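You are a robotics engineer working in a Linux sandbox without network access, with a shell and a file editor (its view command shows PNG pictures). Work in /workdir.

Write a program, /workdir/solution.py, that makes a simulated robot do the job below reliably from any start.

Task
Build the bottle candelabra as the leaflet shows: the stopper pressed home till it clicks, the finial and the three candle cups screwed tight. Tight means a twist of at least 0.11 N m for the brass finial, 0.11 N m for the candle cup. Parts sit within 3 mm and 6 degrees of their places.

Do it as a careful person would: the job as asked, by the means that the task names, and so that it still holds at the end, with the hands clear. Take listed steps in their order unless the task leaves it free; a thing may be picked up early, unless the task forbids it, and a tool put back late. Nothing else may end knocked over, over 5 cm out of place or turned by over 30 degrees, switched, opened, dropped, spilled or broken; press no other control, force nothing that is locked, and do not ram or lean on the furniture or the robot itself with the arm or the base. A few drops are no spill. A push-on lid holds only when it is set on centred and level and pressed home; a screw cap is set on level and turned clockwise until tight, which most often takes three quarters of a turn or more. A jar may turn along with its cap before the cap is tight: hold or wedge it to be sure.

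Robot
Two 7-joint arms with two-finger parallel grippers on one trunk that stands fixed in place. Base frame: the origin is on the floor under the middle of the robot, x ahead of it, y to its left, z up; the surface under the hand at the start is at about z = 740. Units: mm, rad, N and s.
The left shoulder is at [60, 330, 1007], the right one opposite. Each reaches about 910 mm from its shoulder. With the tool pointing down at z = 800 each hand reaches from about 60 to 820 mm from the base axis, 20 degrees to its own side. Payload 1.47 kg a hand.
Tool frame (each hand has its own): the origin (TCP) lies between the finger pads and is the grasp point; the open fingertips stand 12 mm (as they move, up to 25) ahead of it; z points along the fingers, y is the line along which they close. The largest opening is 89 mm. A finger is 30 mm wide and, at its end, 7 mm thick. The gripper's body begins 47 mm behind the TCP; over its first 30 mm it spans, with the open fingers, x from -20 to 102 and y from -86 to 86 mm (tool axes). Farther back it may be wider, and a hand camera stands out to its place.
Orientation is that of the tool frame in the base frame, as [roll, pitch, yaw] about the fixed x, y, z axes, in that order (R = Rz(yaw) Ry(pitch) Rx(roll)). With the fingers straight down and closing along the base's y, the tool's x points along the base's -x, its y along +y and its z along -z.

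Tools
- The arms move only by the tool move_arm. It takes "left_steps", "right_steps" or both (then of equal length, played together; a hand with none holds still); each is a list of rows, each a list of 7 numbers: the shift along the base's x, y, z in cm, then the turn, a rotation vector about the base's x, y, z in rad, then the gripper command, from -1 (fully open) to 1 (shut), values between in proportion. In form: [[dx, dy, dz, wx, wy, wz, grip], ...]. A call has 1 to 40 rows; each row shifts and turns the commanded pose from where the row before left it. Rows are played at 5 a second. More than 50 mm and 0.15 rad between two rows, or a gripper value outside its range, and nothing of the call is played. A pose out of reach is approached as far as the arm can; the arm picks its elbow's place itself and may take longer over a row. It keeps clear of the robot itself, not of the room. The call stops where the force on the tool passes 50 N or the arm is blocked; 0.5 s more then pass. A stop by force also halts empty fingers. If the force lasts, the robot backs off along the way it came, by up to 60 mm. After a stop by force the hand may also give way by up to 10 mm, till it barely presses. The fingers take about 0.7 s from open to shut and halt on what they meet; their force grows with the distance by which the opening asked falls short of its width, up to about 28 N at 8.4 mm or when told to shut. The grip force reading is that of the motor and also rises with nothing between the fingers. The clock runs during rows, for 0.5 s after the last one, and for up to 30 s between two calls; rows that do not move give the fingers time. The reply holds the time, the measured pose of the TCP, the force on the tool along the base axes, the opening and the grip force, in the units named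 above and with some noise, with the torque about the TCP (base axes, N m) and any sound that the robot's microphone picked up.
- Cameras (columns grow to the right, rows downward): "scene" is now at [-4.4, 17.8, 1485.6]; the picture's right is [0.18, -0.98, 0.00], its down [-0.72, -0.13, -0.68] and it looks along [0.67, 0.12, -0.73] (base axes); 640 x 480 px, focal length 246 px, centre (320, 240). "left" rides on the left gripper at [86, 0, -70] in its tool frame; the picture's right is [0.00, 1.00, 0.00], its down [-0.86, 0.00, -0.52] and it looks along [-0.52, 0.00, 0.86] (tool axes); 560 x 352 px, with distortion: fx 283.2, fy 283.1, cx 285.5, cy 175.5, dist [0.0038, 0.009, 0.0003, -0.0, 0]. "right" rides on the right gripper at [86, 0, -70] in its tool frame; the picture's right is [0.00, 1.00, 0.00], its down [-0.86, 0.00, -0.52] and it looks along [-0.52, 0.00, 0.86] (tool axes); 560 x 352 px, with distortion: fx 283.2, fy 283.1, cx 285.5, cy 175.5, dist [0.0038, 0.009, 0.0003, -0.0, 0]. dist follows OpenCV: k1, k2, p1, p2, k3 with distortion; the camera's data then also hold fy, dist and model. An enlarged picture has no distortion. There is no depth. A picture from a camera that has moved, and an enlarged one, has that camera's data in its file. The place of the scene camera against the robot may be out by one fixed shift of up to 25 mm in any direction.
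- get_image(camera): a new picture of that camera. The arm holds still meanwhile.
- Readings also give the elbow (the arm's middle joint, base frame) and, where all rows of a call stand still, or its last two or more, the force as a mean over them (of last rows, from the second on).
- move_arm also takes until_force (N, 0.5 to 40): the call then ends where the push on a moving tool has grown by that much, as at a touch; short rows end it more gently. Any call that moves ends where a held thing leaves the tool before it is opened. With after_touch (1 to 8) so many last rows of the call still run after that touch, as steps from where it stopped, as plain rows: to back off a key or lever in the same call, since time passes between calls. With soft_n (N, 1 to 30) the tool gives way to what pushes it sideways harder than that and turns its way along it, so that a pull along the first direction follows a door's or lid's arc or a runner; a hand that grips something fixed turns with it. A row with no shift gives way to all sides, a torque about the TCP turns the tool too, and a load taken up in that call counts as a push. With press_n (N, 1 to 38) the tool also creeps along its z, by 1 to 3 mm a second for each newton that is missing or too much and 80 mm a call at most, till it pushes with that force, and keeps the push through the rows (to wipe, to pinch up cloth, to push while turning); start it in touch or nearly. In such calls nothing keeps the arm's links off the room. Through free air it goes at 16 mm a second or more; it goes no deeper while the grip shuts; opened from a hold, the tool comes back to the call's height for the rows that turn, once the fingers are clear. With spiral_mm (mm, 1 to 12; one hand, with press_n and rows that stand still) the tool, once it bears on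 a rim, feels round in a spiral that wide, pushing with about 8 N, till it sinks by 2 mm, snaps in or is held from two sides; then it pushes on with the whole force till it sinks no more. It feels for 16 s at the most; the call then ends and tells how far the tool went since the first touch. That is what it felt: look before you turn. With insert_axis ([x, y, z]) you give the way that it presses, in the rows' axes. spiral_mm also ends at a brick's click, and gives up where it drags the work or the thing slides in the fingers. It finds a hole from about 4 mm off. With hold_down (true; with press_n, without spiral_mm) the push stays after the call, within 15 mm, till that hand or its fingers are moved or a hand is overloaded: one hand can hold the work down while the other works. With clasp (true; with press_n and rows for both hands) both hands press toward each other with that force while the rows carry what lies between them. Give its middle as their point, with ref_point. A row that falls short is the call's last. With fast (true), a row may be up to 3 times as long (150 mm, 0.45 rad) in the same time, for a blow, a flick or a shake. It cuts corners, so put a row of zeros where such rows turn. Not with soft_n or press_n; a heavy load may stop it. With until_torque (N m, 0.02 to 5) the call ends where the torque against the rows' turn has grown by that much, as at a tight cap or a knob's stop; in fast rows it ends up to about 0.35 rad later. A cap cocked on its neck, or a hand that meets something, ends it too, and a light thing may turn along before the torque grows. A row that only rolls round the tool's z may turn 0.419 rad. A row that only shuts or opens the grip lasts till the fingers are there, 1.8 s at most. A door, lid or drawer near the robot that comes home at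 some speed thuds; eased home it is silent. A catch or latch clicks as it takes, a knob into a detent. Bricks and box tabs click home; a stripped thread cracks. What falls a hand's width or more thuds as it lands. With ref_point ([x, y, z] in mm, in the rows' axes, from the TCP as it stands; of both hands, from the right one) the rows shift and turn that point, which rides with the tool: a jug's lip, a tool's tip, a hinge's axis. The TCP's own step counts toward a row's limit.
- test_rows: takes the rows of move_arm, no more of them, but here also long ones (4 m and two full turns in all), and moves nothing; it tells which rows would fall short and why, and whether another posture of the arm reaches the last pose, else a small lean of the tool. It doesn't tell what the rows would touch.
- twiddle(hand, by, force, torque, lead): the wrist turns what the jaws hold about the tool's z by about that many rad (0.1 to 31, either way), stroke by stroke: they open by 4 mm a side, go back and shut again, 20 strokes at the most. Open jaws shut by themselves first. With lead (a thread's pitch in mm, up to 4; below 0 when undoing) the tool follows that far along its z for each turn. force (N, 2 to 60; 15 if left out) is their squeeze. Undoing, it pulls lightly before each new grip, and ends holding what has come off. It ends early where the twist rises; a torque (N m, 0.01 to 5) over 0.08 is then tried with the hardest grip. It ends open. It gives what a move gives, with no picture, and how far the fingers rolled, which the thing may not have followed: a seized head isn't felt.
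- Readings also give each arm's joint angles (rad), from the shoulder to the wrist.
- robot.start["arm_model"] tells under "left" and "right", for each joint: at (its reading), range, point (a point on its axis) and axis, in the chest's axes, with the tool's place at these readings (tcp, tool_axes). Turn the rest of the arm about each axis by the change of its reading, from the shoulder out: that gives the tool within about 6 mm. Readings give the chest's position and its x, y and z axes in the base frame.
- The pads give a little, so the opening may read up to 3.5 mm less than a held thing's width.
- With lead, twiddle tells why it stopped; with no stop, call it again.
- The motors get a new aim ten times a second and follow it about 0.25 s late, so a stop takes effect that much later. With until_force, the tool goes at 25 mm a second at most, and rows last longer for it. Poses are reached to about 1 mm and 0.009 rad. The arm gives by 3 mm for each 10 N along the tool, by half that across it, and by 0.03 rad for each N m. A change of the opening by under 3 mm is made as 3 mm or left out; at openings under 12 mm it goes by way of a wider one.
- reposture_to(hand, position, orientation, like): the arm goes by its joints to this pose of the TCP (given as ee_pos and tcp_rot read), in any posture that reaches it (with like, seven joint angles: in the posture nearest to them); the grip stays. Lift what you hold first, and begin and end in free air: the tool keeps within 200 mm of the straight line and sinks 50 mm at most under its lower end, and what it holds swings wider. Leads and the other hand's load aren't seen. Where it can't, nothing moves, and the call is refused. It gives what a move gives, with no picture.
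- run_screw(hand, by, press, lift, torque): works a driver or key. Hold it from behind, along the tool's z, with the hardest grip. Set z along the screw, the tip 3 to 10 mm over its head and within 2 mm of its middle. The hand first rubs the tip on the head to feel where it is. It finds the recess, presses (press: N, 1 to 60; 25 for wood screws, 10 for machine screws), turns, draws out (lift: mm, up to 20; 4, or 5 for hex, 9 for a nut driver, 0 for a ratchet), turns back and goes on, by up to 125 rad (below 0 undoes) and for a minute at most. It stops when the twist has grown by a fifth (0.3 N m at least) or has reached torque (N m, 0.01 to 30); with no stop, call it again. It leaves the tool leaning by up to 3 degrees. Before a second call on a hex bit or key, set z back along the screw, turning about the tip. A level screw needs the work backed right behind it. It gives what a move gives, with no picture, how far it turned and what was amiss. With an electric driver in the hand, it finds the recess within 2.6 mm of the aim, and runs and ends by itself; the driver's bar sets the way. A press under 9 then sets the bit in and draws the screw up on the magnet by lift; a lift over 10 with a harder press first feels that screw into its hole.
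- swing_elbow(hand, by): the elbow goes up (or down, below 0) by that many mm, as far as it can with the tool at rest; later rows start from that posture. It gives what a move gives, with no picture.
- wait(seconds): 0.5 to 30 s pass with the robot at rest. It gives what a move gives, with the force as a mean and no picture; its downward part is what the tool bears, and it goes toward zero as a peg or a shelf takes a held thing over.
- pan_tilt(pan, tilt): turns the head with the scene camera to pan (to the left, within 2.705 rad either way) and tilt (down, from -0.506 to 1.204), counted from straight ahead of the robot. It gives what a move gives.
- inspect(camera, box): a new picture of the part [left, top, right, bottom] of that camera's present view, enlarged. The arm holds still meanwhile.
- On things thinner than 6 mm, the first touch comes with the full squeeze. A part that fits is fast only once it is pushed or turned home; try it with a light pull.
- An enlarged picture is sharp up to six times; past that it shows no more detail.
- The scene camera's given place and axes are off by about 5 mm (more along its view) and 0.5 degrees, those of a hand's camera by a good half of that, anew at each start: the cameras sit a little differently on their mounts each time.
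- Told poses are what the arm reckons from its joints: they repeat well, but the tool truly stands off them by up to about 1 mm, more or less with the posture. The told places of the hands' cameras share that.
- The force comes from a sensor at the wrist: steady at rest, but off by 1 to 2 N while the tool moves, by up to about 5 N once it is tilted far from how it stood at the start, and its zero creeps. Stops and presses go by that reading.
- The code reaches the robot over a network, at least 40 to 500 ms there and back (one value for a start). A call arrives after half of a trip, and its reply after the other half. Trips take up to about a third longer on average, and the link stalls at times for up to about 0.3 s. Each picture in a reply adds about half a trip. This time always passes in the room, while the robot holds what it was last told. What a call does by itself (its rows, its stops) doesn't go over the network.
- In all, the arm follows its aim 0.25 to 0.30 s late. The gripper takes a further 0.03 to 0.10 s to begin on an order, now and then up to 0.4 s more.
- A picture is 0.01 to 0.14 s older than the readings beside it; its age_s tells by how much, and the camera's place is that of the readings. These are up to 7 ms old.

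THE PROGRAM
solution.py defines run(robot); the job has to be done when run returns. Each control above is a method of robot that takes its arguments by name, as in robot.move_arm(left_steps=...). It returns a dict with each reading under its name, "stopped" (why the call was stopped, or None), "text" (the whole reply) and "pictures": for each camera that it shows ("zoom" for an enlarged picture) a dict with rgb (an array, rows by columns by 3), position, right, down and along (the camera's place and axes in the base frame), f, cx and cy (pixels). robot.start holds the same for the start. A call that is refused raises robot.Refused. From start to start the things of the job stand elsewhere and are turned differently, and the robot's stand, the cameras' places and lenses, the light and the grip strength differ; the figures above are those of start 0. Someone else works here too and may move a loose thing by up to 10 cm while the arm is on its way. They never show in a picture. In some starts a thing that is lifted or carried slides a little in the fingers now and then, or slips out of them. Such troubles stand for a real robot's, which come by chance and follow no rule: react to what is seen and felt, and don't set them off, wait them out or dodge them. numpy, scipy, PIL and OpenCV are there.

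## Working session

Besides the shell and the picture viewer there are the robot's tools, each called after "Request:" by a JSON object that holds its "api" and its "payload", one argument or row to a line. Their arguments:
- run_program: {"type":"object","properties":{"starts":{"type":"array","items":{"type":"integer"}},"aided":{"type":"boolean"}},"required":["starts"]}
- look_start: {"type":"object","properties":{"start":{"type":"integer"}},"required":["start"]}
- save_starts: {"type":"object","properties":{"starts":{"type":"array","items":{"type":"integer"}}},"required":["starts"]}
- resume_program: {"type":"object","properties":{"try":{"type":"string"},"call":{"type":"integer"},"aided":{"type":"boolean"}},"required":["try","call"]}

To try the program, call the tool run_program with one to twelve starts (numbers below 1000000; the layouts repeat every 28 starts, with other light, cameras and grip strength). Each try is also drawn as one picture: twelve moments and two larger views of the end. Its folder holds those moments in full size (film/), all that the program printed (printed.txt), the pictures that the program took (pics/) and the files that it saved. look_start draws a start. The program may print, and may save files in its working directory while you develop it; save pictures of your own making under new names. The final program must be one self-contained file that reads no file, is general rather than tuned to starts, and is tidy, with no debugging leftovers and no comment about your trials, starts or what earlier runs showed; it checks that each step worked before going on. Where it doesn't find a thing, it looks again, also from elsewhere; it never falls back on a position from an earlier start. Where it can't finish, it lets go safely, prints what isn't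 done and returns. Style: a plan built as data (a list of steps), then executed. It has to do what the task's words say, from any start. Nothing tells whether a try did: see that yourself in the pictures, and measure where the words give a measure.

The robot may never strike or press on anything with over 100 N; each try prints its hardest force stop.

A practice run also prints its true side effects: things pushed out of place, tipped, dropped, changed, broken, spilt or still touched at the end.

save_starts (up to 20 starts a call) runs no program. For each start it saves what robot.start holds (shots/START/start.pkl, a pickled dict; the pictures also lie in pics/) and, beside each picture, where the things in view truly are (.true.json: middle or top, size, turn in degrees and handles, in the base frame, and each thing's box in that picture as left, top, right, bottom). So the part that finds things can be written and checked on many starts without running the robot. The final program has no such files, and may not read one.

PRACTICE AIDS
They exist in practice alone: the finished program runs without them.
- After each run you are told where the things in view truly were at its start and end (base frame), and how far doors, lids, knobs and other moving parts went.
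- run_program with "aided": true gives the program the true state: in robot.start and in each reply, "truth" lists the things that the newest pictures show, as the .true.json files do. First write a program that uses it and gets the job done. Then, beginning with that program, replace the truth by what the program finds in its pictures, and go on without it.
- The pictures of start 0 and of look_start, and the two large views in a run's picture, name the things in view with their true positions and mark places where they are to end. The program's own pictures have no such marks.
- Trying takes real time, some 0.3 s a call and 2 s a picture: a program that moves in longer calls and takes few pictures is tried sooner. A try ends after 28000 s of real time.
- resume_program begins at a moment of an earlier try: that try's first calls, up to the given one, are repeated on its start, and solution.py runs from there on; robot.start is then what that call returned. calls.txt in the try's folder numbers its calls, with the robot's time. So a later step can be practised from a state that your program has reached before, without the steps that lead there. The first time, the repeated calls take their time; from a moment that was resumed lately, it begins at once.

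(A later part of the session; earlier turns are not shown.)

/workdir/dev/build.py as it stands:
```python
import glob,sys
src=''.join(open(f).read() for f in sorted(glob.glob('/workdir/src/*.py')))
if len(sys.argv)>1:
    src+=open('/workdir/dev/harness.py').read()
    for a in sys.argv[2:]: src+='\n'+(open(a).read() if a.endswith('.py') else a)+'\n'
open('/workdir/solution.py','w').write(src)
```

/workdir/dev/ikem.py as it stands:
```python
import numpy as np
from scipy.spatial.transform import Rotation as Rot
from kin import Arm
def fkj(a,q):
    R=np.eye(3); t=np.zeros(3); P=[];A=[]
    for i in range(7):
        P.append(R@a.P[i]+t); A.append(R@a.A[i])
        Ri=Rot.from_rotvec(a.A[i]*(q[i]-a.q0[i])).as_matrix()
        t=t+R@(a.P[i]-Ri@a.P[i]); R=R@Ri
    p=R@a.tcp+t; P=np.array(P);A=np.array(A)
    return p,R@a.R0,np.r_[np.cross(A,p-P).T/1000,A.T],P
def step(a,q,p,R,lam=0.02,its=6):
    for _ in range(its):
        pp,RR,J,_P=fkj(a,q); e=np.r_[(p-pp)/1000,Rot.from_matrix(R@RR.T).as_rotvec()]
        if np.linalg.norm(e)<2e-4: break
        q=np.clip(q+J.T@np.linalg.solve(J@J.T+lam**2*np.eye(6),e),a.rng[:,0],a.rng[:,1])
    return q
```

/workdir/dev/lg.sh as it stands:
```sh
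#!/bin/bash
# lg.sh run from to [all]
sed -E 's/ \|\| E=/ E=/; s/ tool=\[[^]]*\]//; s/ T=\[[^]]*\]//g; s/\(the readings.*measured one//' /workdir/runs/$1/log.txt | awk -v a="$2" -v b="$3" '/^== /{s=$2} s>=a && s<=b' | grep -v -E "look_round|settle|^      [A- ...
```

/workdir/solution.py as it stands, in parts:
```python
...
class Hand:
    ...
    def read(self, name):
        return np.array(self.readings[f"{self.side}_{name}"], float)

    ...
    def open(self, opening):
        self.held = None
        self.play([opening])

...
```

```bash
cd /workdir && (ONCE="bottle stopper" STOP=3 timeout 400 python3 dev/mock2.py 2 4 6 7 > /tmp/a.txt 2>&1 & ONCE="bottle bracket finial" STOP=6 timeout 400 python3 dev/mock2.py 8 9 10 11 > /tmp/b.txt 2>&1; wait); cut -c1-190 /tmp/a.txt /tmp/b.txt | uniq; python3 dev/build.py dev dev/hook_drop.py "DEV['drops']={2:1,3:2,5:2,6:1}" "DEV['stop_after']=6" "TRIES=6" && python3 -c "import ast;ast.parse(open('solution.py').read())"
```

```text
2 The candelabra is built. time 301 calls 104 {'elbow': -439.27, 'repost': 20.0, 'q1': 1.42, 'low': 1063.83, 'swing': 6.0}
4 The candelabra is built. time 301 calls 101 {'elbow': -448.79, 'repost': 20.0, 'q1': 1.94, 'low': 1041.68, 'swing': 5.0}
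    #93 set_on/take/pick_up DETOUR BAD l 564 74 789 13/68 > 570 75 848 -54/0 n=55 1.18>1.08
6 The candelabra is built. time 140 calls 54 {'elbow': -414.89, 'repost': 12.0, 'q1': 1.01, 'low': 1161.19, 'swing': 1.0}
7 The candelabra is built. time 250 calls 80 {'elbow': -453.71, 'repost': 18.0, 'q1': 2.06, 'low': 1040.85, 'swing': 2.0}
    #37 set_on/take/pick_up DETOUR BAD l 561 79 833 -27/84 > 570 75 955 -64/0 n=55 6.82>1.03
8 The candelabra is built. time 197 calls 75 {'elbow': -408.81, 'repost': 12.0, 'q1': 1.45, 'low': 1023.21}
9 The candelabra is built. time 267 calls 95 {'elbow': -457.12, 'repost': 19.0, 'q1': 1.42, 'low': 1023.4}
10 The candelabra is built. time 403 calls 135 {'elbow': -409.13, 'repost': 25.0, 'q1': 1.71, 'low': 1023.28, 'swing': 4.0}
11 The candelabra is built. time 368 calls 131 {'elbow': -405.85, 'repost': 25.0, 'q1': 1.45, 'low': 1023.38, 'swing': 3.0}
```

Request:
{"api": "run_program", "payload": {
  "starts": [21,22,24,25],
  "aided": true
}}

```text
start 21: the program ran to its end; ended at 2027 s after 577 calls; force stops 0; side effects: none; picture: runs/035_start21/film.png
truly, at the start (base frame, mm): small banded bottle middle [710.0, 210.0, 824.0], turned 0.0 degrees; three-armed bracket middle [663.0, 315.0, 775.0], turned -90.0 degrees; drip pan middle [575.0, -65.0, 754.0], turned 0.0 degrees; short red candle middle [725.0, -80.0, 784.0], turned 0.0 degrees; drip pan middle [575.0, -143.0, 754.0], turned 0.0 degrees; short red candle middle [725.0, -145.0, 784.0], turned 0.0 degrees; drip pan middle [575.0, -221.0, 754.0], turned 0.0 degrees; short red candle middle [725.0, -210.0, 784.0], turned 0.0 degrees; brass stopper middle [575.0, 205.0, 779.0], turned 0.0 degrees; brass finial middle [570.0, 135.0, 765.0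], turned 0.0 degrees; candle cup middle [647.0, -75.0, 765.0], turned 0.0 degrees; candle cup middle [647.0, -145.0, 765.0], turned 0.0 degrees; candle cup middle [647.0, -215.0, 765.0], turned 0.0 degrees; work board middle [650.0, 70.0, 756.0], turned -90.0 degrees; iron foot middle [685.0, 70.0, 766.0], turned -90.0 degrees
truly, at the end (base frame, mm): small banded bottle middle [685.0, 69.0, 834.0], turned -71.0 degrees; three-armed bracket middle [656.0, 88.0, 783.0], turned 141.0 degrees; drip pan middle [575.0, -65.0, 754.0], turned 0.0 degrees; short red candle middle [725.0, -80.0, 784.0], turned 0.0 degrees; drip pan middle [575.0, -143.0, 754.0], turned 0.0 degrees; short red candle middle [725.0, -145.0, 784.0], turned 0.0 degrees; drip pan middle [575.0, -221.0, 754.0], turned 0.0 degrees; short red candle middle [725.0, -210.0, 784.0], turned 0.0 degrees; brass stopper middle [685.0, 69.0, 915.0], turned 52.0 degrees; brass finial middle [570.0, 135.0, 765.0], turned 0.0 degrees; candle cup middle [647.0, -75.0, 765.0], turned 0.0 degrees; candle cup middle [647.0, -145.0, 765.0], turned 0.0 degrees; candle cup middle [647.0, -215.0, 765.0], turned 0.0 degrees; tea towel middle [677.0, -489.0, 761.0], its own corners [[565.0, -495.0, 741.0], [656.0, -537.0, 741.0], [805.0, -512.0, 741.0], [662.0, -516.0, 799.0]], 20% lying open; folded yellow t-shirt middle [668.0, 608.0, 771.0], turned -89.0 degrees; folded yellow t-shirt middle [679.0, 601.0, 750.0], turned -91.0 degrees
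Trying to set the bottle into the foot: the part slipped out of the fingers.
Trying to set the bottle into the foot: the bottle is not where it was seen.
Trying to set the stopper into the bottle: the part slipped out of the fingers.
Trying to set the stopper into the bottle: the part slipped out of the fingers.
Trying to set the stopper into the bottle: the stopper is not where it was seen.
Trying to set the stopper into the bottle: something is in the way to the stopper.
Trying to set the stopper into the bottle: something is in the way to the stopper.
Trying to set the bracket on the stopper: no bracket is to be seen.
Trying to set the bracket on the stopper: no bracket is to be seen.
Trying to set the bracket on the stopper: no bracket is to be seen.
Trying to set the bracket on the stopper: no bracket is to be seen.
Trying to set the bracket on the stopper: no bracket is to be seen.
Trying to set the bracket on the stopper: no bracket is to be seen.
Not done: set the bracket on the stopper; start the finial on its thread; screw the finial tight; square the bracket for the pans; set pan 1 on its stud; set pan 2 on its stud; set pan 3 on its stud; start cup 1 on its thread; screw cup 1 tight; start cup 2 on its thread; screw cup 2 tight; start cup 3 on its thread; screw cup 3 tight; square the bracket for the candles; stand candle 1 in its cup; stand candle 2 in its cup; stand candle 3 in its cup; check the candelabra and go clear.

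start 22: the program ran to its end; ended at 1853 s after 700 calls; force stops 0; side effects: candle stopper was dropped, not set down; candle arms was dropped, not set down; picture: runs/035_start22/film.png
truly, at the start (base frame, mm): small banded bottle middle [710.0, 210.0, 824.0], turned 0.0 degrees; three-armed bracket middle [663.0, 315.0, 775.0], turned -90.0 degrees; drip pan middle [575.0, -65.0, 754.0], turned 0.0 degrees; short red candle middle [725.0, -80.0, 784.0], turned 0.0 degrees; drip pan middle [575.0, -143.0, 754.0], turned 0.0 degrees; short red candle middle [725.0, -145.0, 784.0], turned 0.0 degrees; drip pan middle [575.0, -221.0, 754.0], turned 0.0 degrees; short red candle middle [725.0, -210.0, 784.0], turned 0.0 degrees; brass stopper middle [575.0, 205.0, 779.0], turned 0.0 degrees; brass finial middle [570.0, 135.0, 765.0], turned 0.0 degrees; candle cup middle [647.0, -75.0, 765.0], turned 0.0 degrees; candle cup middle [647.0, -145.0, 765.0], turned 0.0 degrees; candle cup middle [647.0, -215.0, 765.0], turned 0.0 degrees; work board middle [650.0, 70.0, 756.0], turned -90.0 degrees; iron foot middle [685.0, 70.0, 766.0], turned -90.0 degrees
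truly, at the end (base frame, mm): small banded bottle middle [686.0, 71.0, 834.0], turned -14.0 degrees; three-armed bracket middle [581.0, 65.0, 767.0], turned -4.0 degrees; drip pan middle [575.0, -63.0, 754.0], turned 0.0 degrees; short red candle middle [725.0, -79.0, 784.0], turned 0.0 degrees; drip pan middle [575.0, -141.0, 754.0], turned 0.0 degrees; short red candle middle [725.0, -144.0, 784.0], turned 0.0 degrees; drip pan middle [575.0, -219.0, 754.0], turned 0.0 degrees; short red candle middle [725.0, -209.0, 784.0], turned 0.0 degrees; brass stopper middle [686.0, 71.0, 915.0], turned 156.0 degrees; brass finial middle [704.0, 211.0, 765.0], turned -44.0 degrees; candle cup middle [647.0, -74.0, 765.0], turned 0.0 degrees; candle cup middle [647.0, -144.0, 765.0], turned 0.0 degrees; candle cup middle [647.0, -214.0, 765.0], turned 0.0 degrees; tea towel middle [677.0, -489.0, 761.0], its own corners [[565.0, -495.0, 741.0], [656.0, -537.0, 741.0], [805.0, -512.0, 741.0], [662.0, -516.0, 799.0]], 20% lying open; folded yellow t-shirt middle [668.0, 608.0, 771.0], turned -89.0 degrees; folded yellow t-shirt middle [679.0, 601.0, 750.0], turned -91.0 degrees
Trying to set the bottle into the foot: the part slipped out of the fingers.
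Trying to set the stopper into the bottle: the part slipped out of the fingers.
Trying to set the stopper into the bottle: the part slipped out of the fingers.
Trying to set the bracket on the stopper: the part slipped out of the fingers.
Trying to set the bracket on the stopper: the bracket is not where it was seen.
Trying to set the bracket on the stopper: the part slipped out of the fingers.
Trying to set the bracket on the stopper: the bracket does not stand up.
Trying to set the bracket on the stopper: the bracket does not stand up.
Trying to set the bracket on the stopper: the bracket does not stand up.
Not done: set the bracket on the stopper; start the finial on its thread; screw the finial tight; square the bracket for the pans; set pan 1 on its stud; set pan 2 on its stud; set pan 3 on its stud; start cup 1 on its thread; screw cup 1 tight; start cup 2 on its thread; screw cup 2 tight; start cup 3 on its thread; screw cup 3 tight; square the bracket for the candles; stand candle 1 in its cup; stand candle 2 in its cup; stand candle 3 in its cup; check the candelabra and go clear.

start 24: the program ran to its end; ended at 1406 s after 394 calls; force stops 0; side effects: none; picture: runs/035_start24/film.png
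truly, at the start (base frame, mm): small banded bottle middle [710.0, 210.0, 824.0], turned 0.0 degrees; three-armed bracket middle [663.0, 315.0, 775.0], turned -90.0 degrees; drip pan middle [575.0, -65.0, 754.0], turned 0.0 degrees; short red candle middle [725.0, -80.0, 784.0], turned 0.0 degrees; drip pan middle [575.0, -143.0, 754.0], turned 0.0 degrees; short red candle middle [725.0, -145.0, 784.0], turned 0.0 degrees; drip pan middle [575.0, -221.0, 754.0], turned 0.0 degrees; short red candle middle [725.0, -210.0, 784.0], turned 0.0 degrees; brass stopper middle [575.0, 205.0, 779.0], turned 0.0 degrees; brass finial middle [570.0, 135.0, 765.0], turned 0.0 degrees; candle cup middle [647.0, -75.0, 765.0], turned 0.0 degrees; candle cup middle [647.0, -145.0, 765.0], turned 0.0 degrees; candle cup middle [647.0, -215.0, 765.0], turned 0.0 degrees; work board middle [650.0, 70.0, 756.0], turned -90.0 degrees; iron foot middle [685.0, 70.0, 766.0], turned -90.0 degrees
truly, at the end (base frame, mm): small banded bottle middle [684.0, 70.0, 834.0], turned -150.0 degrees; three-armed bracket middle [587.0, -4.0, 767.0], turned -103.0 degrees; drip pan middle [575.0, -65.0, 754.0], turned 0.0 degrees; short red candle middle [725.0, -80.0, 784.0], turned 0.0 degrees; drip pan middle [575.0, -143.0, 754.0], turned 0.0 degrees; short red candle middle [725.0, -145.0, 784.0], turned 0.0 degrees; drip pan middle [575.0, -221.0, 754.0], turned 0.0 degrees; short red candle middle [725.0, -210.0, 784.0], turned 0.0 degrees; brass stopper middle [722.0, 161.0, 765.0], turned -180.0 degrees; brass finial middle [570.0, 135.0, 765.0], turned 0.0 degrees; candle cup middle [647.0, -75.0, 765.0], turned 0.0 degrees; candle cup middle [647.0, -145.0, 765.0], turned 0.0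 degrees; candle cup middle [647.0, -215.0, 765.0], turned 0.0 degrees; tea towel middle [677.0, -489.0, 761.0], its own corners [[565.0, -495.0, 741.0], [656.0, -537.0, 741.0], [805.0, -512.0, 741.0], [662.0, -516.0, 799.0]], 20% lying open; folded yellow t-shirt middle [668.0, 608.0, 771.0], turned -89.0 degrees; folded yellow t-shirt middle [679.0, 601.0, 750.0], turned -91.0 degrees
Trying to set the bottle into the foot: the part slipped out of the fingers.
Trying to set the bottle into the foot: the bottle is not where it was seen.
Trying to set the stopper into the bottle: the part slipped out of the fingers.
Trying to set the stopper into the bottle: no stopper is to be seen.
Trying to set the stopper into the bottle: no stopper is to be seen.
Trying to set the stopper into the bottle: no stopper is to be seen.
Trying to set the stopper into the bottle: no stopper is to be seen.
Trying to set the stopper into the bottle: no stopper is to be seen.
Not done: set the stopper into the bottle; press the stopper home; set the bracket on the stopper; start the finial on its thread; screw the finial tight; square the bracket for the pans; set pan 1 on its stud; set pan 2 on its stud; set pan 3 on its stud; start cup 1 on its thread; screw cup 1 tight; start cup 2 on its thread; screw cup 2 tight; start cup 3 on its thread; screw cup 3 tight; square the bracket for the candles; stand candle 1 in its cup; stand candle 2 in its cup; stand candle 3 in its cup; check the candelabra and go clear.

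start 25: the program ran to its end; ended at 1339 s after 496 calls; force stops 0; side effects: candle bottle is still touched; candle arms was dropped, not set down; candle finial was dropped, not set down; candle stopper was dropped, not set down; picture: runs/035_start25/film.png
truly, at the start (base frame, mm): small banded bottle middle [710.0, 210.0, 824.0], turned 0.0 degrees; three-armed bracket middle [663.0, 315.0, 775.0], turned -90.0 degrees; drip pan middle [575.0, -65.0, 754.0], turned 0.0 degrees; short red candle middle [725.0, -80.0, 784.0], turned 0.0 degrees; drip pan middle [575.0, -143.0, 754.0], turned 0.0 degrees; short red candle middle [725.0, -145.0, 784.0], turned 0.0 degrees; drip pan middle [575.0, -221.0, 754.0], turned 0.0 degrees; short red candle middle [725.0, -210.0, 784.0], turned 0.0 degrees; brass stopper middle [575.0, 205.0, 779.0], turned 0.0 degrees; brass finial middle [570.0, 135.0, 765.0], turned 0.0 degrees; candle cup middle [647.0, -75.0, 765.0], turned 0.0 degrees; candle cup middle [647.0, -145.0, 765.0], turned 0.0 degrees; candle cup middle [647.0, -215.0, 765.0], turned 0.0 degrees
truly, at the end (base frame, mm): small banded bottle middle [686.0, 71.0, 834.0], turned -14.0 degrees; three-armed bracket middle [704.0, 71.0, 939.0], turned -90.0 degrees; drip pan middle [575.0, -65.0, 754.0], turned 0.0 degrees; short red candle middle [725.0, -80.0, 784.0], turned 0.0 degrees; drip pan middle [575.0, -143.0, 754.0], turned 0.0 degrees; short red candle middle [725.0, -145.0, 784.0], turned 0.0 degrees; short red candle middle [725.0, -210.0, 784.0], turned 0.0 degrees; brass stopper middle [686.0, 70.0, 915.0], turned -72.0 degrees; brass finial middle [686.0, 70.0, 958.0], turned -34.0 degrees; candle cup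 middle [647.0, -75.0, 765.0], turned 0.0 degrees; candle cup middle [647.0, -145.0, 765.0], turned 0.0 degrees; candle cup middle [647.0, -215.0, 765.0], turned 0.0 degrees; iron foot middle [685.0, 70.0, 766.0], turned -90.0 degrees; work board middle [650.0, 70.0, 756.0], turned -90.0 degrees; green fabric paint middle [930.0, -120.0, 779.0], turned -90.0 degrees; candelabra leaflet middle [1086.0, 83.0, 873.0], turned -89.0 degrees
Trying to set the bottle into the foot: the part slipped out of the fingers.
Trying to set the stopper into the bottle: the part slipped out of the fingers.
Trying to set the stopper into the bottle: the stopper is not where it was seen.
Trying to set the stopper into the bottle: the part slipped out of the fingers.
Trying to set the bracket on the stopper: the part slipped out of the fingers.
Trying to set the bracket on the stopper: the part slipped out of the fingers.
Trying to start the finial on its thread: the part slipped out of the fingers.
```

View /workdir/runs/035_start24/film.png

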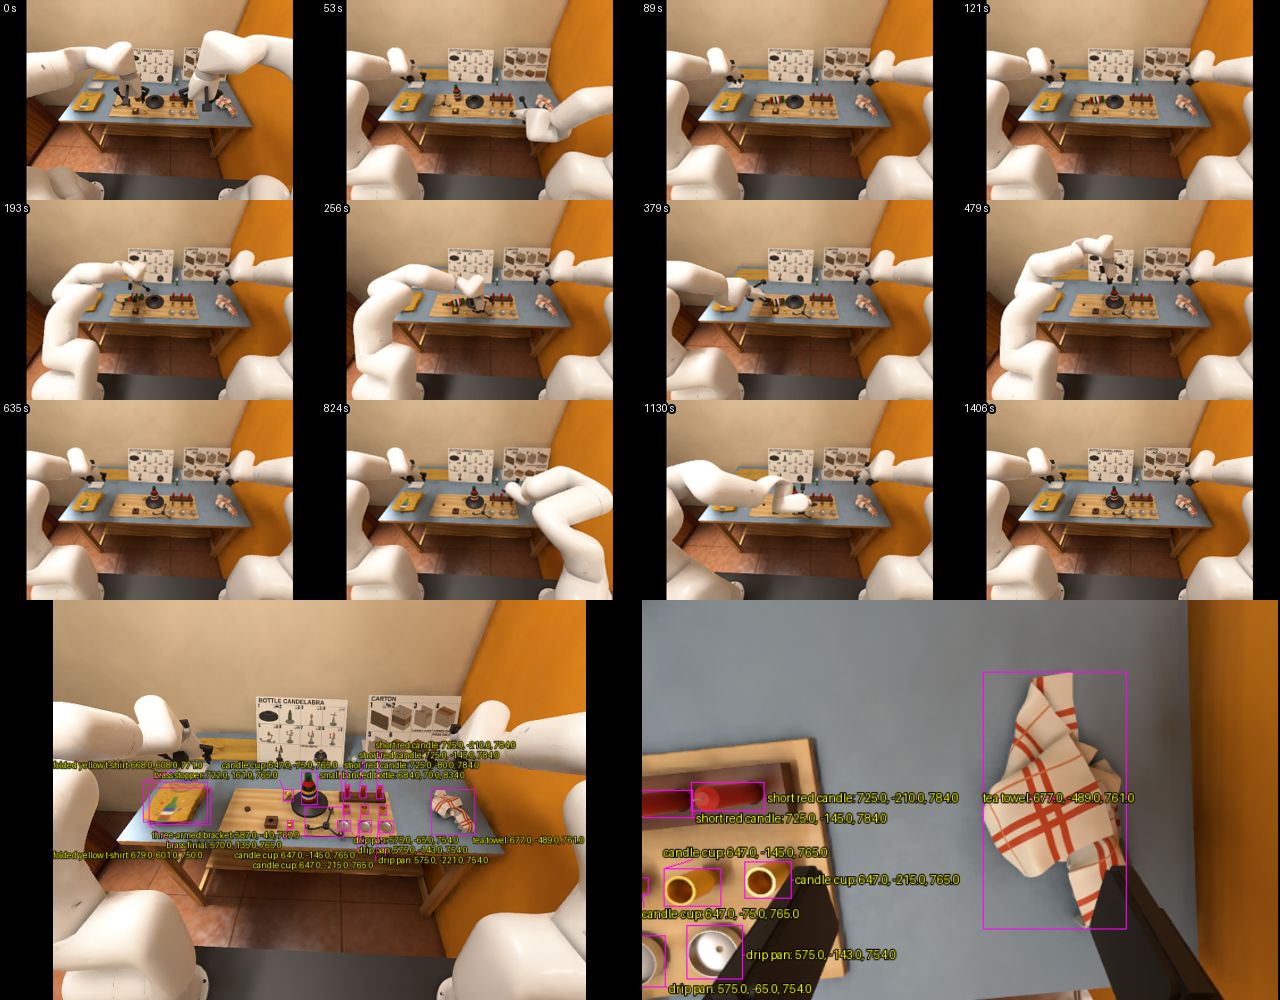

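```bash
cd /workdir && W=220 dev/lg.sh 035_start24 2 3 | grep -v "swing_elbow" | grep -v "_play.*w=88.8" | grep -v "_play l1 " | sed -E 's/ e=\[[^]]*\]//' | head -75
```

```text
== 2 set the bottle into the foot (call 21, t 54)
#24 [67] _play l12 p=[708.7 207.6 954.6] az=-47.7/-48 t=0.0 F=[0.1 -0.1 0.2] w=50.9  
   L2 pick_up BOTTLE m=0.82 p=[710.5 209.7 748.7] d=[1.0 1.8 0.3] lean=0.1 yaw=-0.0 | true [710 210] z[749 899] yaw 0.0 tilt 0
#30 [77] _play l11 p=[709.3 211.1 904.6] az=-47.7/-48 t=0.0 F=[0.0 -0.1 0.5] w=50.9  
   L3 pick_up BOTTLE m=0.85 p=[710.1 210.3 748.9] d=[-0.4 0.6 0.1] lean=0.1 yaw=-0.0 | true [710 210] z[749 899] yaw 0.0 tilt 0
#33 [81] _play l3 p=[709.5 210.3 954.0] az=-47.7/-48 t=-0.1 F=[0.1 -0.1 -1.9] w=26.4   | true [710 209] z[798 949] yaw 0.0 tilt 0
   DROP in row 4 of 8 at [668.0 97.2 957.4]
#34 [83] _play l7 p=[667.1 97.3 951.7] az=-59.6/-60 t=0.2 F=[0.1 0.0 0.2] w=34.0   | true [666 226] z[744 812] yaw 17.0 tilt 90
#35 [84] _play l2 p=[667.2 97.5 950.5] az=-59.6/-60 t=0.2 F=[0.1 0.2 0.3] w=0.0   | true [668 226] z[741 814] yaw 17.0 tilt 89
   MISHAP the part slipped out of the fingers
#37 [90] _play l14 p=[679.1 470.0 959.4] az=12.9/13 t=24.9 F=[0.3 -0.3 0.2] w=24.0  
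   L4 look_over BOTTLE m=0.23 FAIL p=[683.1 69.1 757.9] d=[-1.8 0.1 -1.1] lean=0.6 yaw=0.0 | true [668 226] z[741 814] yaw 17.0 tilt 89
   L5 look_over BOTTLE m=0.25 FAIL p=[684.4 72.2 759.5] d=[-0.6 3.3 0.5] lean=0.2 yaw=0.0 | true [668 226] z[741 814] yaw 17.0 tilt 89
   L6 look_over BOTTLE m=0.88 p=[691.3 154.4 774.3] d=[-1.0 -0.1 -0.4] lean=88.8 yaw=107.1 | true [668 226] z[741 814] yaw 17.0 tilt 89
   SURVEY (S8) cpu 111
      PAN m=1.00 p=[574.4 -144.0 748.7] lean=0 yaw=0 | true [575 -143] z[749 760] yaw 0.0 tilt 0
      PAN m=1.00 p=[574.7 -66.0 748.6] lean=0 yaw=-0 | true [575 -65] z[749 760] yaw 0.0 tilt 0
      CUP m=1.00 p=[646.3 -145.8 748.3] lean=0 yaw=-0 | true [647 -145] z[749 782] yaw 0.0 tilt 0
      CUP m=1.00 p=[646.4 -215.8 748.4] lean=1 yaw=0 | true [647 -215] z[749 782] yaw 0.0 tilt 0
      BOTTLE m=0.88 p=[691.3 154.4 777.4] lean=89 yaw=107 | true [668 226] z[741 814] yaw 17.0 tilt 89
#58 [173] _play l18 p=[669.2 224.0 842.9] az=-72.5/-73 t=-16.9 F=[-0.1 0.0 0.1] w=70.8  
   L7 pick_up BOTTLE m=0.87 p=[690.8 155.6 776.6] d=[-0.6 1.2 -0.8] lean=89.3 yaw=106.7 | true [668 226] z[741 814] yaw 17.0 tilt 89
#64 [182] _play l11 p=[668.5 225.4 791.0] az=-72.5/-73 t=-16.9 F=[0.0 -0.1 0.5] w=70.8  
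   L8 pick_up BOTTLE m=0.79 p=[690.2 156.7 776.1] d=[-0.6 1.1 -0.5] lean=89.4 yaw=106.3 | true [668 226] z[741 814] yaw 17.0 tilt 89
#67 [186] _play l3 p=[668.4 224.9 840.3] az=-72.5/-73 t=-16.9 F=[0.2 0.0 -1.8] w=58.0   | true [667 226] z[790 863] yaw 18.0 tilt 89
   L9 fetch BOTTLE m=0.76 p=[689.8 156.8 824.8] d=[-0.3 -0.3 0.3] lean=89.5 yaw=119.0 | true [668 226] z[790 863] yaw 18.0 tilt 89
#69 [193] _play l6 p=[668.8 225.6 816.2] az=-72.5/-73 t=-16.9 F=[0.1 -0.2 -1.6] w=58.0   | true [668 227] z[766 839] yaw 18.0 tilt 89
#70 [197] _play l13 p=[668.8 225.3 792.0] az=-72.5/-73 t=-16.9 F=[0.2 -0.5 -1.4] w=58.0 row 13 (left hand): the force on the tool changed by as much as was asked; the   | true [668 227] z[742 814] yaw 1
#71 [198] _play l2 p=[669.2 225.3 791.8] az=-72.9/-73 t=-16.9 F=[0.0 0.2 1.6] w=58.0   | true [668 227] z[742 814] yaw 17.0 tilt 89
#73 [204] _play l13 p=[671.2 219.1 841.3] az=-73.1/-73 t=-33.2 F=[-0.3 -0.1 0.3] w=70.0  
   L10 pick_up BOTTLE m=0.78 p=[690.7 156.8 776.3] d=[0.5 -0.3 -0.0] lean=89.3 yaw=97.1 | true [669 227] z[741 814] yaw 17.0 tilt 89
#76 [210] _play l10 p=[671.2 219.3 791.5] az=-72.5/-73 t=-32.7 F=[-0.3 -0.1 0.2] w=70.0  
   L11 pick_up BOTTLE m=0.82 p=[690.6 157.4 776.3] d=[-0.1 0.7 0.1] lean=89.6 yaw=90.8 | true [669 227] z[741 814] yaw 17.0 tilt 89
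#79 [214] _play l3 p=[671.4 219.3 841.6] az=-72.6/-73 t=-32.7 F=[-0.2 -0.2 -1.8] w=58.0   | true [669 227] z[791 864] yaw 17.0 tilt 89
   L12 fetch BOTTLE m=0.82 p=[690.3 157.8 826.2] d=[-0.6 0.2 0.1] lean=89.2 yaw=105.6 | true [669 227] z[791 864] yaw 17.0 tilt 89
#81 [220] _play l6 p=[671.1 219.1 817.1] az=-72.5/-73 t=-32.7 F=[-0.2 0.0 -1.7] w=58.0   | true [668 227] z[766 840] yaw 18.0 tilt 89
#82 [223] _play l13 p=[671.8 219.3 792.0] az=-72.5/-73 t=-32.6 F=[-0.4 0.1 0.9] w=58.0   | true [669 227] z[741 814] yaw 17.0 tilt 89
#84 [233] _play l23 p=[657.1 346.3 830.1] az=-108.0/-108 t=0.3 F=[0.1 0.0 0.2] w=30.4  
   L13 pick_up BRACKET m=0.94 p=[645.2 316.1 756.3] d=[-1.3 1.7 -0.5] lean=0.1 yaw=75.4 | true [644 316] z[756 794] yaw -135.0 tilt 0
#90 [239] _play l10 p=[653.9 348.9 779.1] az=-104.4/-105 t=0.2 F=[0.1 0.1 0.3] w=30.4  
   L14 pick_up BRACKET m=0.88 p=[645.2 316.4 756.4] d=[-0.0 0.3 0.1] lean=0.2 yaw=75.4 | true [644 316] z[756 794] yaw -135.0 tilt 0
#93 [244] _play l3 p=[653.4 349.0 828.4] az=-104.4/-105 t=0.2 F=[0.2 -0.1 -1.2] w=6.8   | true [644 316] z[805 843] yaw -135.0 tilt 0
   L15 fetch BRACKET m=0.89 p=[645.1 316.4 805.7] d=[0.2 0.0 0.2] lean=0.1 yaw=75.5 | true [644 316] z[805 843] yaw -135.0 tilt 0
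#95 [256] _play l20 p=[560.2 33.1 799.2] az=-73.0/-73 t=0.6 F=[0.2 0.1 -0.9] w=6.8   | true [569 -1] z[771 816] yaw -103.0 tilt 2
#96 [259] _play l13 p=[560.1 32.5 774.1] az=-73.1/-73 t=0.6 F=[0.2 0.1 -0.1] w=6.8   | true [569 -1] z[746 790] yaw -103.0 tilt 2
#98 [269] _play l33 p=[667.4 235.5 837.5] az=106.3/106 t=0.1 F=[0.0 0.2 0.2] w=83.2  
   L16 pick_up BOTTLE m=0.19 FAIL p=[692.3 161.4 776.1] d=[1.6 3.6 -0.6] lean=89.0 yaw=99.4 | true [642 218] z[737 819] yaw 18.0 tilt 90
   MISHAP the bottle is not where it was seen
#100 [275] _play l17 p=[679.4 470.4 959.6] az=13.1/13 t=25.3 F=[0.3 -0.1 0.2] w=83.2  
   L17 look_over BOTTLE m=0.27 FAIL p=[684.3 72.6 759.8] d=[0.1 3.9 0.8] lean=0.2 yaw=0.0 | true [642 218] z[737 819] yaw 18.0 tilt 90
   L18 look_over BOTTLE m=0.26 FAIL p=[683.2 71.0 759.5] d=[-1.0 2.3 0.5] lean=0.2 yaw=-0.0 | true [642 218] z[737 819] yaw 18.0 tilt 90
   L19 look_over BRACKET m=0.91 p=[570.5 -0.2 747.7] d=[0.3 -2.0 -4.9] lean=0.3 yaw=106.9 | true [569 0] z[748 786] yaw -103.0 tilt 0
   L20 look_over BOTTLE m=0.87 p=[666.0 147.7 775.8] d=[-0.4 1.0 0.2] lean=89.9 yaw=108.5 | true [642 218] z[737 819] yaw 18.0 tilt 90
   SURVEY (S12) cpu 118
      PAN m=1.00 p=[575.0 -66.1 748.7] lean=0 yaw=0 | true [575 -65] z[749 760] yaw 0.0 tilt 0
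      BOTTLE m=0.87 p=[666.0 147.7 777.9] lean=90 yaw=108 | true [642 218] z[737 819] yaw 18.0 tilt 90
#122 [390] _play l25 p=[640.6 224.6 838.7] az=108.6/109 t=-0.2 F=[0.2 -0.1 0.3] w=70.8  
   L21 pick_up BOTTLE m=0.89 p=[666.2 146.8 777.1] d=[0.2 -0.9 -0.8] lean=89.8 yaw=108.3 | true [642 218] z[737 819] yaw 18.0 tilt 90
#129 [399] _play l11 p=[640.3 223.2 791.1] az=108.5/108 t=0.2 F=[-1.0 -0.5 4.5] w=71.5  
   L22 pick_up BOTTLE m=0.81 p=[666.0 146.0 777.3] d=[-0.2 -0.8 0.2] lean=90.2 yaw=-71.7 | true [642 218] z[737 819] yaw 18.0 tilt 90
#132 [404] _play l3 p=[640.0 223.4 837.9] az=108.5/108 t=0.1 F=[0.3 0.1 -1.7] w=57.6   | true [641 219] z[783 864] yaw 18.0 tilt 90
   L23 fetch BOTTLE m=0.74 p=[665.6 146.7 823.1] d=[1.0 0.3 -0.1] lean=90.3 yaw=-71.5 | true [641 219] z[783 864] yaw 18.0 tilt 90
#134 [417] _play l35 p=[690.0 212.4 859.6] az=-10.3/-11 t=83.9 F=[0.4 -0.1 -1.4] w=57.1   | true [703 210] z[775 930] yaw -138.0 tilt 4
#136 [421] _play l14 p=[690.7 212.5 833.8] az=-10.6/-11 t=83.9 F=[0.3 0.0 -1.5] w=57.1   | true [704 210] z[749 904] yaw -138.0 tilt 4
#138 [430] _play l28 p=[704.8 209.9 955.7] az=-47.5/-48 t=0.0 F=[0.2 -0.1 0.0] w=50.9  
   L24 pick_up BOTTLE m=0.82 p=[699.5 210.5 749.0] d=[-5.2 0.7 0.4] lean=0.1 yaw=-10.7 | true [699 210] z[749 899] yaw -138.0 tilt 0
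#142 [437] _play l10 p=[699.8 210.8 905.0] az=-47.5/-48 t=-0.0 F=[0.2 -0.1 0.0] w=50.9  
   L25 pick_up BOTTLE m=0.87 p=[699.5 210.9 748.8] d=[-0.0 0.4 -0.2] lean=0.0 yaw=-10.7 | true [699 210] z[749 899] yaw -138.0 tilt 0
#145 [442] _play l3 p=[699.0 210.7 955.3] az=-47.5/-48 t=0.0 F=[0.1 0.0 -1.8] w=26.8   | true [698 211] z[799 949] yaw -138.0 tilt 0
#146 [444] _play l8 p=[669.2 95.8 952.4] az=-59.9/-60 t=0.1 F=[0.2 0.1 -1.6] w=26.8   | true [669 96] z[796 946] yaw -151.0 tilt 0
   L26 line_up BOTTLE m=0.74 p=[668.9 95.6 796.0] d=[0.1 -0.3 0.1] lean=0.2 yaw=-23.1 | true [669 96] z[796 946] yaw -151.0 tilt 0
   L27 line_up FOOT m=0.96 p=[685.4 70.2 748.3] d=[0.3 1.4 -0.3] lean=0.2 yaw=0.0 | true [685 70] z[749 784] yaw -90.0 tilt 0
#149 [447] _play l2 p=[686.2 70.1 951.9] az=-59.9/-60 t=0.1 F=[0.0 -0.1 -1.7] w=26.8   | true [685 70] z[795 946] yaw -151.0 tilt 0
#154 [455] _play l20 p=[685.4 69.3 915.4] az=-59.4/-60 t=-0.4 F=[0.0 0.2 0.3] w=26.8   | true [684 70] z[759 909] yaw -150.0 tilt 0
   L28 set_on BOTTLE m=0.74 p=[684.9 70.5 758.9] d=[-0.1 0.4 -0.1] lean=0.1 yaw=-22.6 | true [684 70] z[759 909] yaw -150.0 tilt 0
```

```bash
cd /workdir && W=200 dev/lg.sh 035_start24 3 3 | grep -v "swing_elbow\|_play\|look_over PAN\|^      " | head -32; echo; W=200 dev/lg.sh 035_start21 2 5 | grep -v "swing_elbow\|_play\|look_over PAN\|^      " | head -75
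```

```text
== 3 set the stopper into the bottle (call 156, t 456)
   L29 pick_up STOPPER m=0.91 p=[575.3 205.0 750.4] d=[-1.0 0.8 1.8] lean=0.3 yaw=0.0 | true [575 205] z[751 807] yaw 0.0 tilt 0
   L30 pick_up STOPPER m=0.91 p=[575.5 205.2 750.7] d=[0.2 0.2 0.2] lean=0.2 yaw=0.0 | true [575 205] z[751 807] yaw 0.0 tilt 0
   DROP in row 4 of 10 at [662.6 104.3 975.0]
   MISHAP the part slipped out of the fingers
   L31 look_over STOPPER m=0.33 FAIL p=[685.8 70.5 888.1] d=[0.5 0.3 1.1] lean=0.1 yaw=-0.0 | true [722 161] z[739 791] yaw -180.0 tilt 71
   L32 look_over STOPPER m=0.36 FAIL p=[687.0 74.1 887.8] d=[1.6 3.8 0.8] lean=0.1 yaw=0.0 | true [722 161] z[739 791] yaw -180.0 tilt 71
   L33 look_over BRACKET m=0.92 p=[569.9 -1.2 747.5] d=[-0.7 -3.4 -5.1] lean=0.2 yaw=106.8 | true [569 0] z[748 786] yaw -103.0 tilt 0
   SURVEY (S24) cpu 220
   MISHAP no stopper is to be seen
   L35 look_over STOPPER m=0.32 FAIL p=[685.4 69.6 887.9] d=[0.1 -0.7 0.9] lean=0.1 yaw=-0.0 | true [722 161] z[739 791] yaw -180.0 tilt 71
   L36 look_over STOPPER m=0.37 FAIL p=[682.0 71.0 887.1] d=[-3.3 0.8 0.1] lean=0.1 yaw=0.0 | true [722 161] z[739 791] yaw -180.0 tilt 71
   L37 look_over BRACKET m=0.92 p=[570.3 0.1 747.8] d=[0.3 -1.4 -4.8] lean=0.3 yaw=106.9 | true [569 0] z[748 786] yaw -103.0 tilt 0
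   L39 look_over STOPPER m=0.19 FAIL p=[714.9 -252.1 754.0] d=[-47.2 3.0 1.2] lean=100.7 yaw=-18.7 | true [722 161] z[739 791] yaw -180.0 tilt 71
   SURVEY (S36) cpu 150
   MISHAP no stopper is to be seen
   L40 look_over STOPPER m=0.37 FAIL p=[686.3 69.9 887.4] d=[1.0 -0.3 0.4] lean=0.2 yaw=0.0 | true [722 161] z[739 791] yaw -180.0 tilt 71
   L41 look_over STOPPER m=0.34 FAIL p=[685.6 70.3 882.5] d=[0.2 0.1 -4.5] lean=0.1 yaw=-0.0 | true [722 161] z[739 791] yaw -180.0 tilt 71
   L42 look_over BRACKET m=0.94 p=[570.6 -1.2 748.0] d=[1.0 -3.4 -4.6] lean=0.2 yaw=106.9 | true [569 0] z[748 786] yaw -103.0 tilt 0
   SURVEY (S48) cpu 238
   MISHAP no stopper is to be seen
   L44 look_over STOPPER m=0.33 FAIL p=[685.7 71.0 888.6] d=[0.3 0.8 1.6] lean=0.0 yaw=0.0 | true [722 161] z[739 791] yaw -180.0 tilt 71
   L45 look_over STOPPER m=0.31 FAIL p=[685.5 69.4 887.7] d=[0.1 -0.8 0.7] lean=0.1 yaw=-0.0 | true [722 161] z[739 791] yaw -180.0 tilt 71
   L46 look_over BRACKET m=0.92 p=[569.9 -1.2 747.7] d=[-0.1 -2.2 -5.0] lean=0.3 yaw=106.8 | true [569 0] z[748 786] yaw -103.0 tilt 0
   SURVEY (S60) cpu 237
   MISHAP no stopper is to be seen
   L47 look_over STOPPER m=0.36 FAIL p=[685.6 69.4 885.2] d=[0.2 -0.8 -1.8] lean=0.0 yaw=-0.0 | true [722 161] z[739 791] yaw -180.0 tilt 71
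   L48 look_over STOPPER m=0.35 FAIL p=[685.4 70.2 883.7] d=[0.0 -0.1 -3.3] lean=0.2 yaw=-0.0 | true [722 161] z[739 791] yaw -180.0 tilt 71
   L49 look_over BRACKET m=0.92 p=[570.4 -0.1 747.5] d=[0.4 -1.9 -5.2] lean=0.3 yaw=106.9 | true [569 0] z[748 786] yaw -103.0 tilt 0
   SURVEY (S72) cpu 220
   MISHAP no stopper is to be seen

== 2 set the bottle into the foot (call 18, t 26)
   L1 pick_up BOTTLE m=0.84 p=[709.4 209.7 748.5] d=[-0.6 -0.5 -0.0] lean=0.1 yaw=0.0 | true [710 210] z[749 899] yaw 0.0 tilt 0
   L2 pick_up BOTTLE m=0.92 p=[708.8 210.1 748.5] d=[-0.6 0.3 -0.0] lean=0.2 yaw=0.0 | true [710 210] z[749 899] yaw 0.0 tilt 0
   DROP in row 4 of 8 at [669.5 96.5 958.3]
   MISHAP the part slipped out of the fingers
   L3 look_over BOTTLE m=0.26 FAIL p=[681.6 68.9 759.6] d=[-4.4 -0.8 0.6] lean=0.2 yaw=-0.0 | true [659 218] z[736 821] yaw 10.0 tilt 94
   L4 look_over BOTTLE m=0.28 FAIL p=[683.0 72.9 759.4] d=[-3.0 3.3 0.4] lean=0.2 yaw=0.0 | true [659 218] z[736 821] yaw 10.0 tilt 94
   L5 look_over BOTTLE m=0.89 p=[670.0 144.2 780.4] d=[-1.0 0.0 0.1] lean=93.6 yaw=-82.0 | true [659 218] z[736 821] yaw 10.0 tilt 94
   SURVEY (S8) cpu 110
   L6 pick_up BOTTLE m=0.90 p=[669.7 143.2 782.2] d=[-0.2 -1.0 -0.6] lean=94.0 yaw=-81.9 | true [659 218] z[736 821] yaw 10.0 tilt 94
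   L7 pick_up BOTTLE m=0.91 p=[670.2 143.0 783.5] d=[0.4 -0.2 1.2] lean=94.2 yaw=-81.9 | true [659 218] z[736 821] yaw 10.0 tilt 94
   L8 fetch BOTTLE m=0.82 p=[669.1 143.4 832.5] d=[-0.3 0.2 -0.6] lean=94.1 yaw=-82.7 | true [659 219] z[786 871] yaw 10.0 tilt 94
   L9 pick_up BOTTLE m=0.41 FAIL p=[692.0 202.7 748.3] d=[-13.2 -7.2 -0.3] lean=3.9 yaw=49.6 | true [697 200] z[749 899] yaw -60.0 tilt 0
   MISHAP the bottle is not where it was seen
   L10 look_over BOTTLE m=0.22 FAIL p=[682.9 72.1 758.6] d=[-1.7 0.9 -0.4] lean=0.5 yaw=-0.0 | true [697 200] z[749 899] yaw -60.0 tilt 0
   L11 look_over BOTTLE m=0.23 FAIL p=[681.8 70.9 758.7] d=[-2.8 -0.3 -0.3] lean=0.4 yaw=-0.0 | true [697 200] z[749 899] yaw -60.0 tilt 0
   L12 look_over BOTTLE m=0.77 p=[696.9 199.6 747.3] d=[-0.2 -0.7 -1.2] lean=0.1 yaw=-0.0 | true [697 200] z[749 899] yaw -60.0 tilt 0
   L13 admit BOTTLE m=0.72 p=[696.9 199.7 747.0] d=[0.0 0.0 -0.3] lean=0.1 yaw=-0.0 | true [697 200] z[749 899] yaw -60.0 tilt 0
   SURVEY (S12) cpu 70
   L15 pick_up BOTTLE m=0.87 p=[696.3 200.2 749.0] d=[-0.6 0.5 0.4] lean=0.1 yaw=0.0 | true [697 200] z[749 899] yaw -60.0 tilt 0
   L16 pick_up BOTTLE m=0.92 p=[695.7 200.5 748.3] d=[-0.6 0.4 -0.7] lean=0.4 yaw=-0.0 | true [697 200] z[749 899] yaw -60.0 tilt 0
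   L17 line_up BOTTLE m=0.83 p=[669.7 98.4 795.9] d=[0.4 -0.3 0.4] lean=0.6 yaw=-10.6 | true [671 99] z[796 947] yaw -71.0 tilt 1
   L18 line_up FOOT m=0.99 p=[683.9 70.1 748.0] d=[-1.0 -0.8 -0.6] lean=0.1 yaw=-0.0 | true [685 70] z[749 784] yaw -90.0 tilt 0
   L19 set_on BOTTLE m=0.84 p=[683.7 69.6 758.8] d=[-0.6 -0.6 -0.2] lean=0.1 yaw=-10.7 | true [684 70] z[759 909] yaw -71.0 tilt 0
== 3 set the stopper into the bottle (call 118, t 365)
   L20 pick_up STOPPER m=0.95 p=[574.3 205.0 750.4] d=[-1.0 -0.1 -0.5] lean=0.2 yaw=-0.0 | true [575 205] z[751 807] yaw 0.0 tilt 0
   L21 pick_up STOPPER m=0.93 p=[574.5 204.8 750.2] d=[0.2 -0.2 -0.2] lean=0.1 yaw=-0.0 | true [575 205] z[751 807] yaw 0.0 tilt 0
   DROP in row 1 of 3 at [574.3 205.1 832.7]
   MISHAP the part slipped out of the fingers
   L22 look_over STOPPER m=0.41 FAIL p=[682.3 72.7 887.4] d=[-1.6 2.6 0.4] lean=0.1 yaw=-0.0 | true [575 205] z[751 807] yaw 0.0 tilt 0
   L23 look_over STOPPER m=0.42 FAIL p=[684.4 69.6 886.2] d=[0.5 -0.4 -0.8] lean=0.1 yaw=-0.0 | true [575 205] z[751 807] yaw 0.0 tilt 0
   SURVEY (S16) cpu 60
   L24 pick_up STOPPER m=0.93 p=[574.5 204.5 750.3] d=[-0.7 0.3 -0.4] lean=0.4 yaw=-0.0 | true [575 205] z[751 807] yaw 0.0 tilt 0
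   L25 pick_up STOPPER m=0.93 p=[574.6 204.5 750.6] d=[0.0 0.1 0.3] lean=0.2 yaw=-0.1 | true [575 205] z[751 807] yaw 0.0 tilt 0
   DROP in row 2 of 10 at [626.8 144.8 925.3]
   MISHAP the part slipped out of the fingers
   L26 look_over STOPPER m=0.42 FAIL p=[682.8 71.0 882.5] d=[-1.1 1.0 -4.5] lean=0.1 yaw=-0.0 | true [633 259] z[737 794] yaw -26.0 tilt 71
   L27 look_over STOPPER m=0.43 FAIL p=[682.2 70.7 881.7] d=[-1.7 0.6 -5.3] lean=0.1 yaw=0.0 | true [633 259] z[737 794] yaw -26.0 tilt 71
   L29 look_over STOPPER m=0.91 p=[624.9 233.3 755.6] d=[-1.7 -0.7 3.2] lean=70.4 yaw=74.9 | true [633 259] z[737 794] yaw -26.0 tilt 71
   SURVEY (S20) cpu 115
   L30 pick_up STOPPER m=0.89 p=[625.1 233.7 755.4] d=[0.2 0.3 0.1] lean=70.7 yaw=74.8 | true [633 259] z[737 794] yaw -26.0 tilt 71
   L31 pick_up STOPPER m=0.87 p=[625.0 233.3 754.8] d=[-0.1 -0.4 -0.6] lean=71.0 yaw=75.0 | true [633 259] z[737 794] yaw -26.0 tilt 71
   L32 fetch STOPPER m=0.47 FAIL p=[619.8 238.2 800.8] d=[3.3 2.0 -3.1] lean=66.7 yaw=48.8 | true [636 260] z[787 839] yaw -30.0 tilt 73
   L33 pick_up STOPPER m=0.18 FAIL p=[569.2 30.7 748.6] d=[-0.7 0.1 -0.0] lean=0.1 yaw=-11.1 | true [558 39] z[742 785] yaw -139.0 tilt 92
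   MISHAP the stopper is not where it was seen
   L34 look_over STOPPER m=0.41 FAIL p=[684.6 72.2 886.9] d=[0.7 2.2 -0.1] lean=0.0 yaw=0.0 | true [558 39] z[742 785] yaw -139.0 tilt 92
   L35 look_over STOPPER m=0.42 FAIL p=[683.7 70.2 888.7] d=[-0.1 0.1 1.7] lean=0.0 yaw=-0.0 | true [558 39] z[742 785] yaw -139.0 tilt 92
   L36 look_over STOPPER m=0.29 FAIL p=[555.7 46.3 798.3] d=[-0.7 -1.4 47.2] lean=169.0 yaw=179.3 | true [558 39] z[742 785] yaw -139.0 tilt 92
   L37 look_over STOPPER m=0.92 p=[575.5 16.8 764.3] d=[0.5 -1.7 -0.5] lean=92.4 yaw=-48.9 | true [558 39] z[742 785] yaw -139.0 tilt 92
   SURVEY (S32) cpu 122
   L38 pick_up STOPPER m=0.92 p=[575.8 16.6 764.6] d=[0.3 -0.2 -0.3] lean=92.3 yaw=-48.8 | true [558 39] z[742 785] yaw -139.0 tilt 92
   MISHAP something is in the way to the stopper
   L39 look_over STOPPER m=0.39 FAIL p=[683.7 70.1 888.7] d=[-0.2 0.0 1.7] lean=0.1 yaw=0.0 | true [558 39] z[742 785] yaw -139.0 tilt 92
   L40 look_over STOPPER m=0.43 FAIL p=[682.6 71.5 886.8] d=[-1.3 1.4 -0.2] lean=0.1 yaw=-0.0 | true [558 39] z[742 785] yaw -139.0 tilt 92
   L42 look_over STOPPER m=0.89 p=[575.6 17.2 764.1] d=[0.4 -1.1 -0.8] lean=92.1 yaw=-48.4 | true [558 39] z[742 785] yaw -139.0 tilt 92
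   SURVEY (S44) cpu 104
   L43 pick_up STOPPER m=0.92 p=[576.5 16.9 764.2] d=[0.9 -0.3 -0.5] lean=92.3 yaw=-48.5 | true [558 39] z[742 785] yaw -139.0 tilt 92
   MISHAP something is in the way to the stopper
   L44 look_over STOPPER m=0.42 FAIL p=[684.1 69.6 887.1] d=[0.3 -0.5 0.1] lean=0.0 yaw=-0.0 | true [558 39] z[742 785] yaw -139.0 tilt 92
   L45 look_over STOPPER m=0.41 FAIL p=[680.9 70.7 882.3] d=[-3.0 0.6 -4.7] lean=0.2 yaw=0.0 | true [558 39] z[742 785] yaw -139.0 tilt 92
   L47 admit PAN m=0.62 p=[574.0 -222.0 751.9] d=[-2.1 0.5 9.2] lean=17.6 yaw=0.9 | true [575 -221] z[749 760] yaw 0.0 tilt 0
   L48 look_over STOPPER m=0.16 FAIL p=[638.2 312.7 785.4] d=[5.7 5.9 36.6] lean=168.5 yaw=-179.7 | true [558 39] z[742 785] yaw -139.0 tilt 92
   L49 look_over STOPPER m=0.29 FAIL p=[541.5 53.3 756.0] d=[0.1 -3.1 5.0] lean=4.8 yaw=-0.1 | true [558 39] z[742 785] yaw -139.0 tilt 92
   L50 look_over STOPPER m=0.94 p=[575.6 16.9 764.2] d=[0.9 -2.0 -0.9] lean=92.5 yaw=-48.1 | true [558 39] z[742 785] yaw -139.0 tilt 92
   SURVEY (S56) cpu 322
   L51 pick_up STOPPER m=0.89 p=[576.6 16.0 764.4] d=[1.0 -1.0 -0.5] lean=92.6 yaw=-48.5 | true [558 39] z[742 785] yaw -139.0 tilt 92
   L52 pick_up STOPPER m=0.83 p=[576.8 15.9 764.3] d=[0.2 -0.0 -0.2] lean=92.7 yaw=-48.5 | true [558 39] z[742 785] yaw -139.0 tilt 92
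   L53 fetch STOPPER m=0.82 p=[575.8 14.3 813.3] d=[-1.0 -0.8 0.1] lean=92.7 yaw=-48.5 | true [558 37] z[792 834] yaw -140.0 tilt 92
   L54 pick_up STOPPER m=0.92 p=[704.3 209.9 748.3] d=[-1.3 0.3 -0.3] lean=0.4 yaw=-0.5 | true [705 211] z[749 805] yaw 63.0 tilt 0
   L55 pick_up STOPPER m=0.90 p=[704.2 210.2 748.3] d=[-0.1 0.3 0.0] lean=0.2 yaw=-0.5 | true [705 211] z[749 805] yaw 63.0 tilt 0
   L56 line_up STOPPER m=0.95 p=[667.3 97.9 922.1] d=[-0.2 -0.0 0.3] lean=0.3 yaw=-12.2 | true [668 98] z[922 978] yaw 51.0 tilt 0
   L57 line_up BOTTLE m=0.76 p=[684.3 69.5 759.3] d=[0.4 -0.6 0.3] lean=0.0 yaw=-0.0 | true [685 70] z[759 909] yaw -71.0 tilt 0
   L58 set_on STOPPER m=0.93 p=[684.3 69.8 887.9] d=[-0.1 -0.1 -0.9] lean=0.1 yaw=-12.2 | true [685 70] z[888 944] yaw 51.0 tilt 0
== 4 press the stopper home (call 405, t 1359)
   L59 press_home STOPPER m=0.90 p=[684.3 69.7 887.9] d=[0.4 -0.4 -0.6] lean=0.1 yaw=0.0 | true [685 70] z[888 944] yaw 51.0 tilt 0
```

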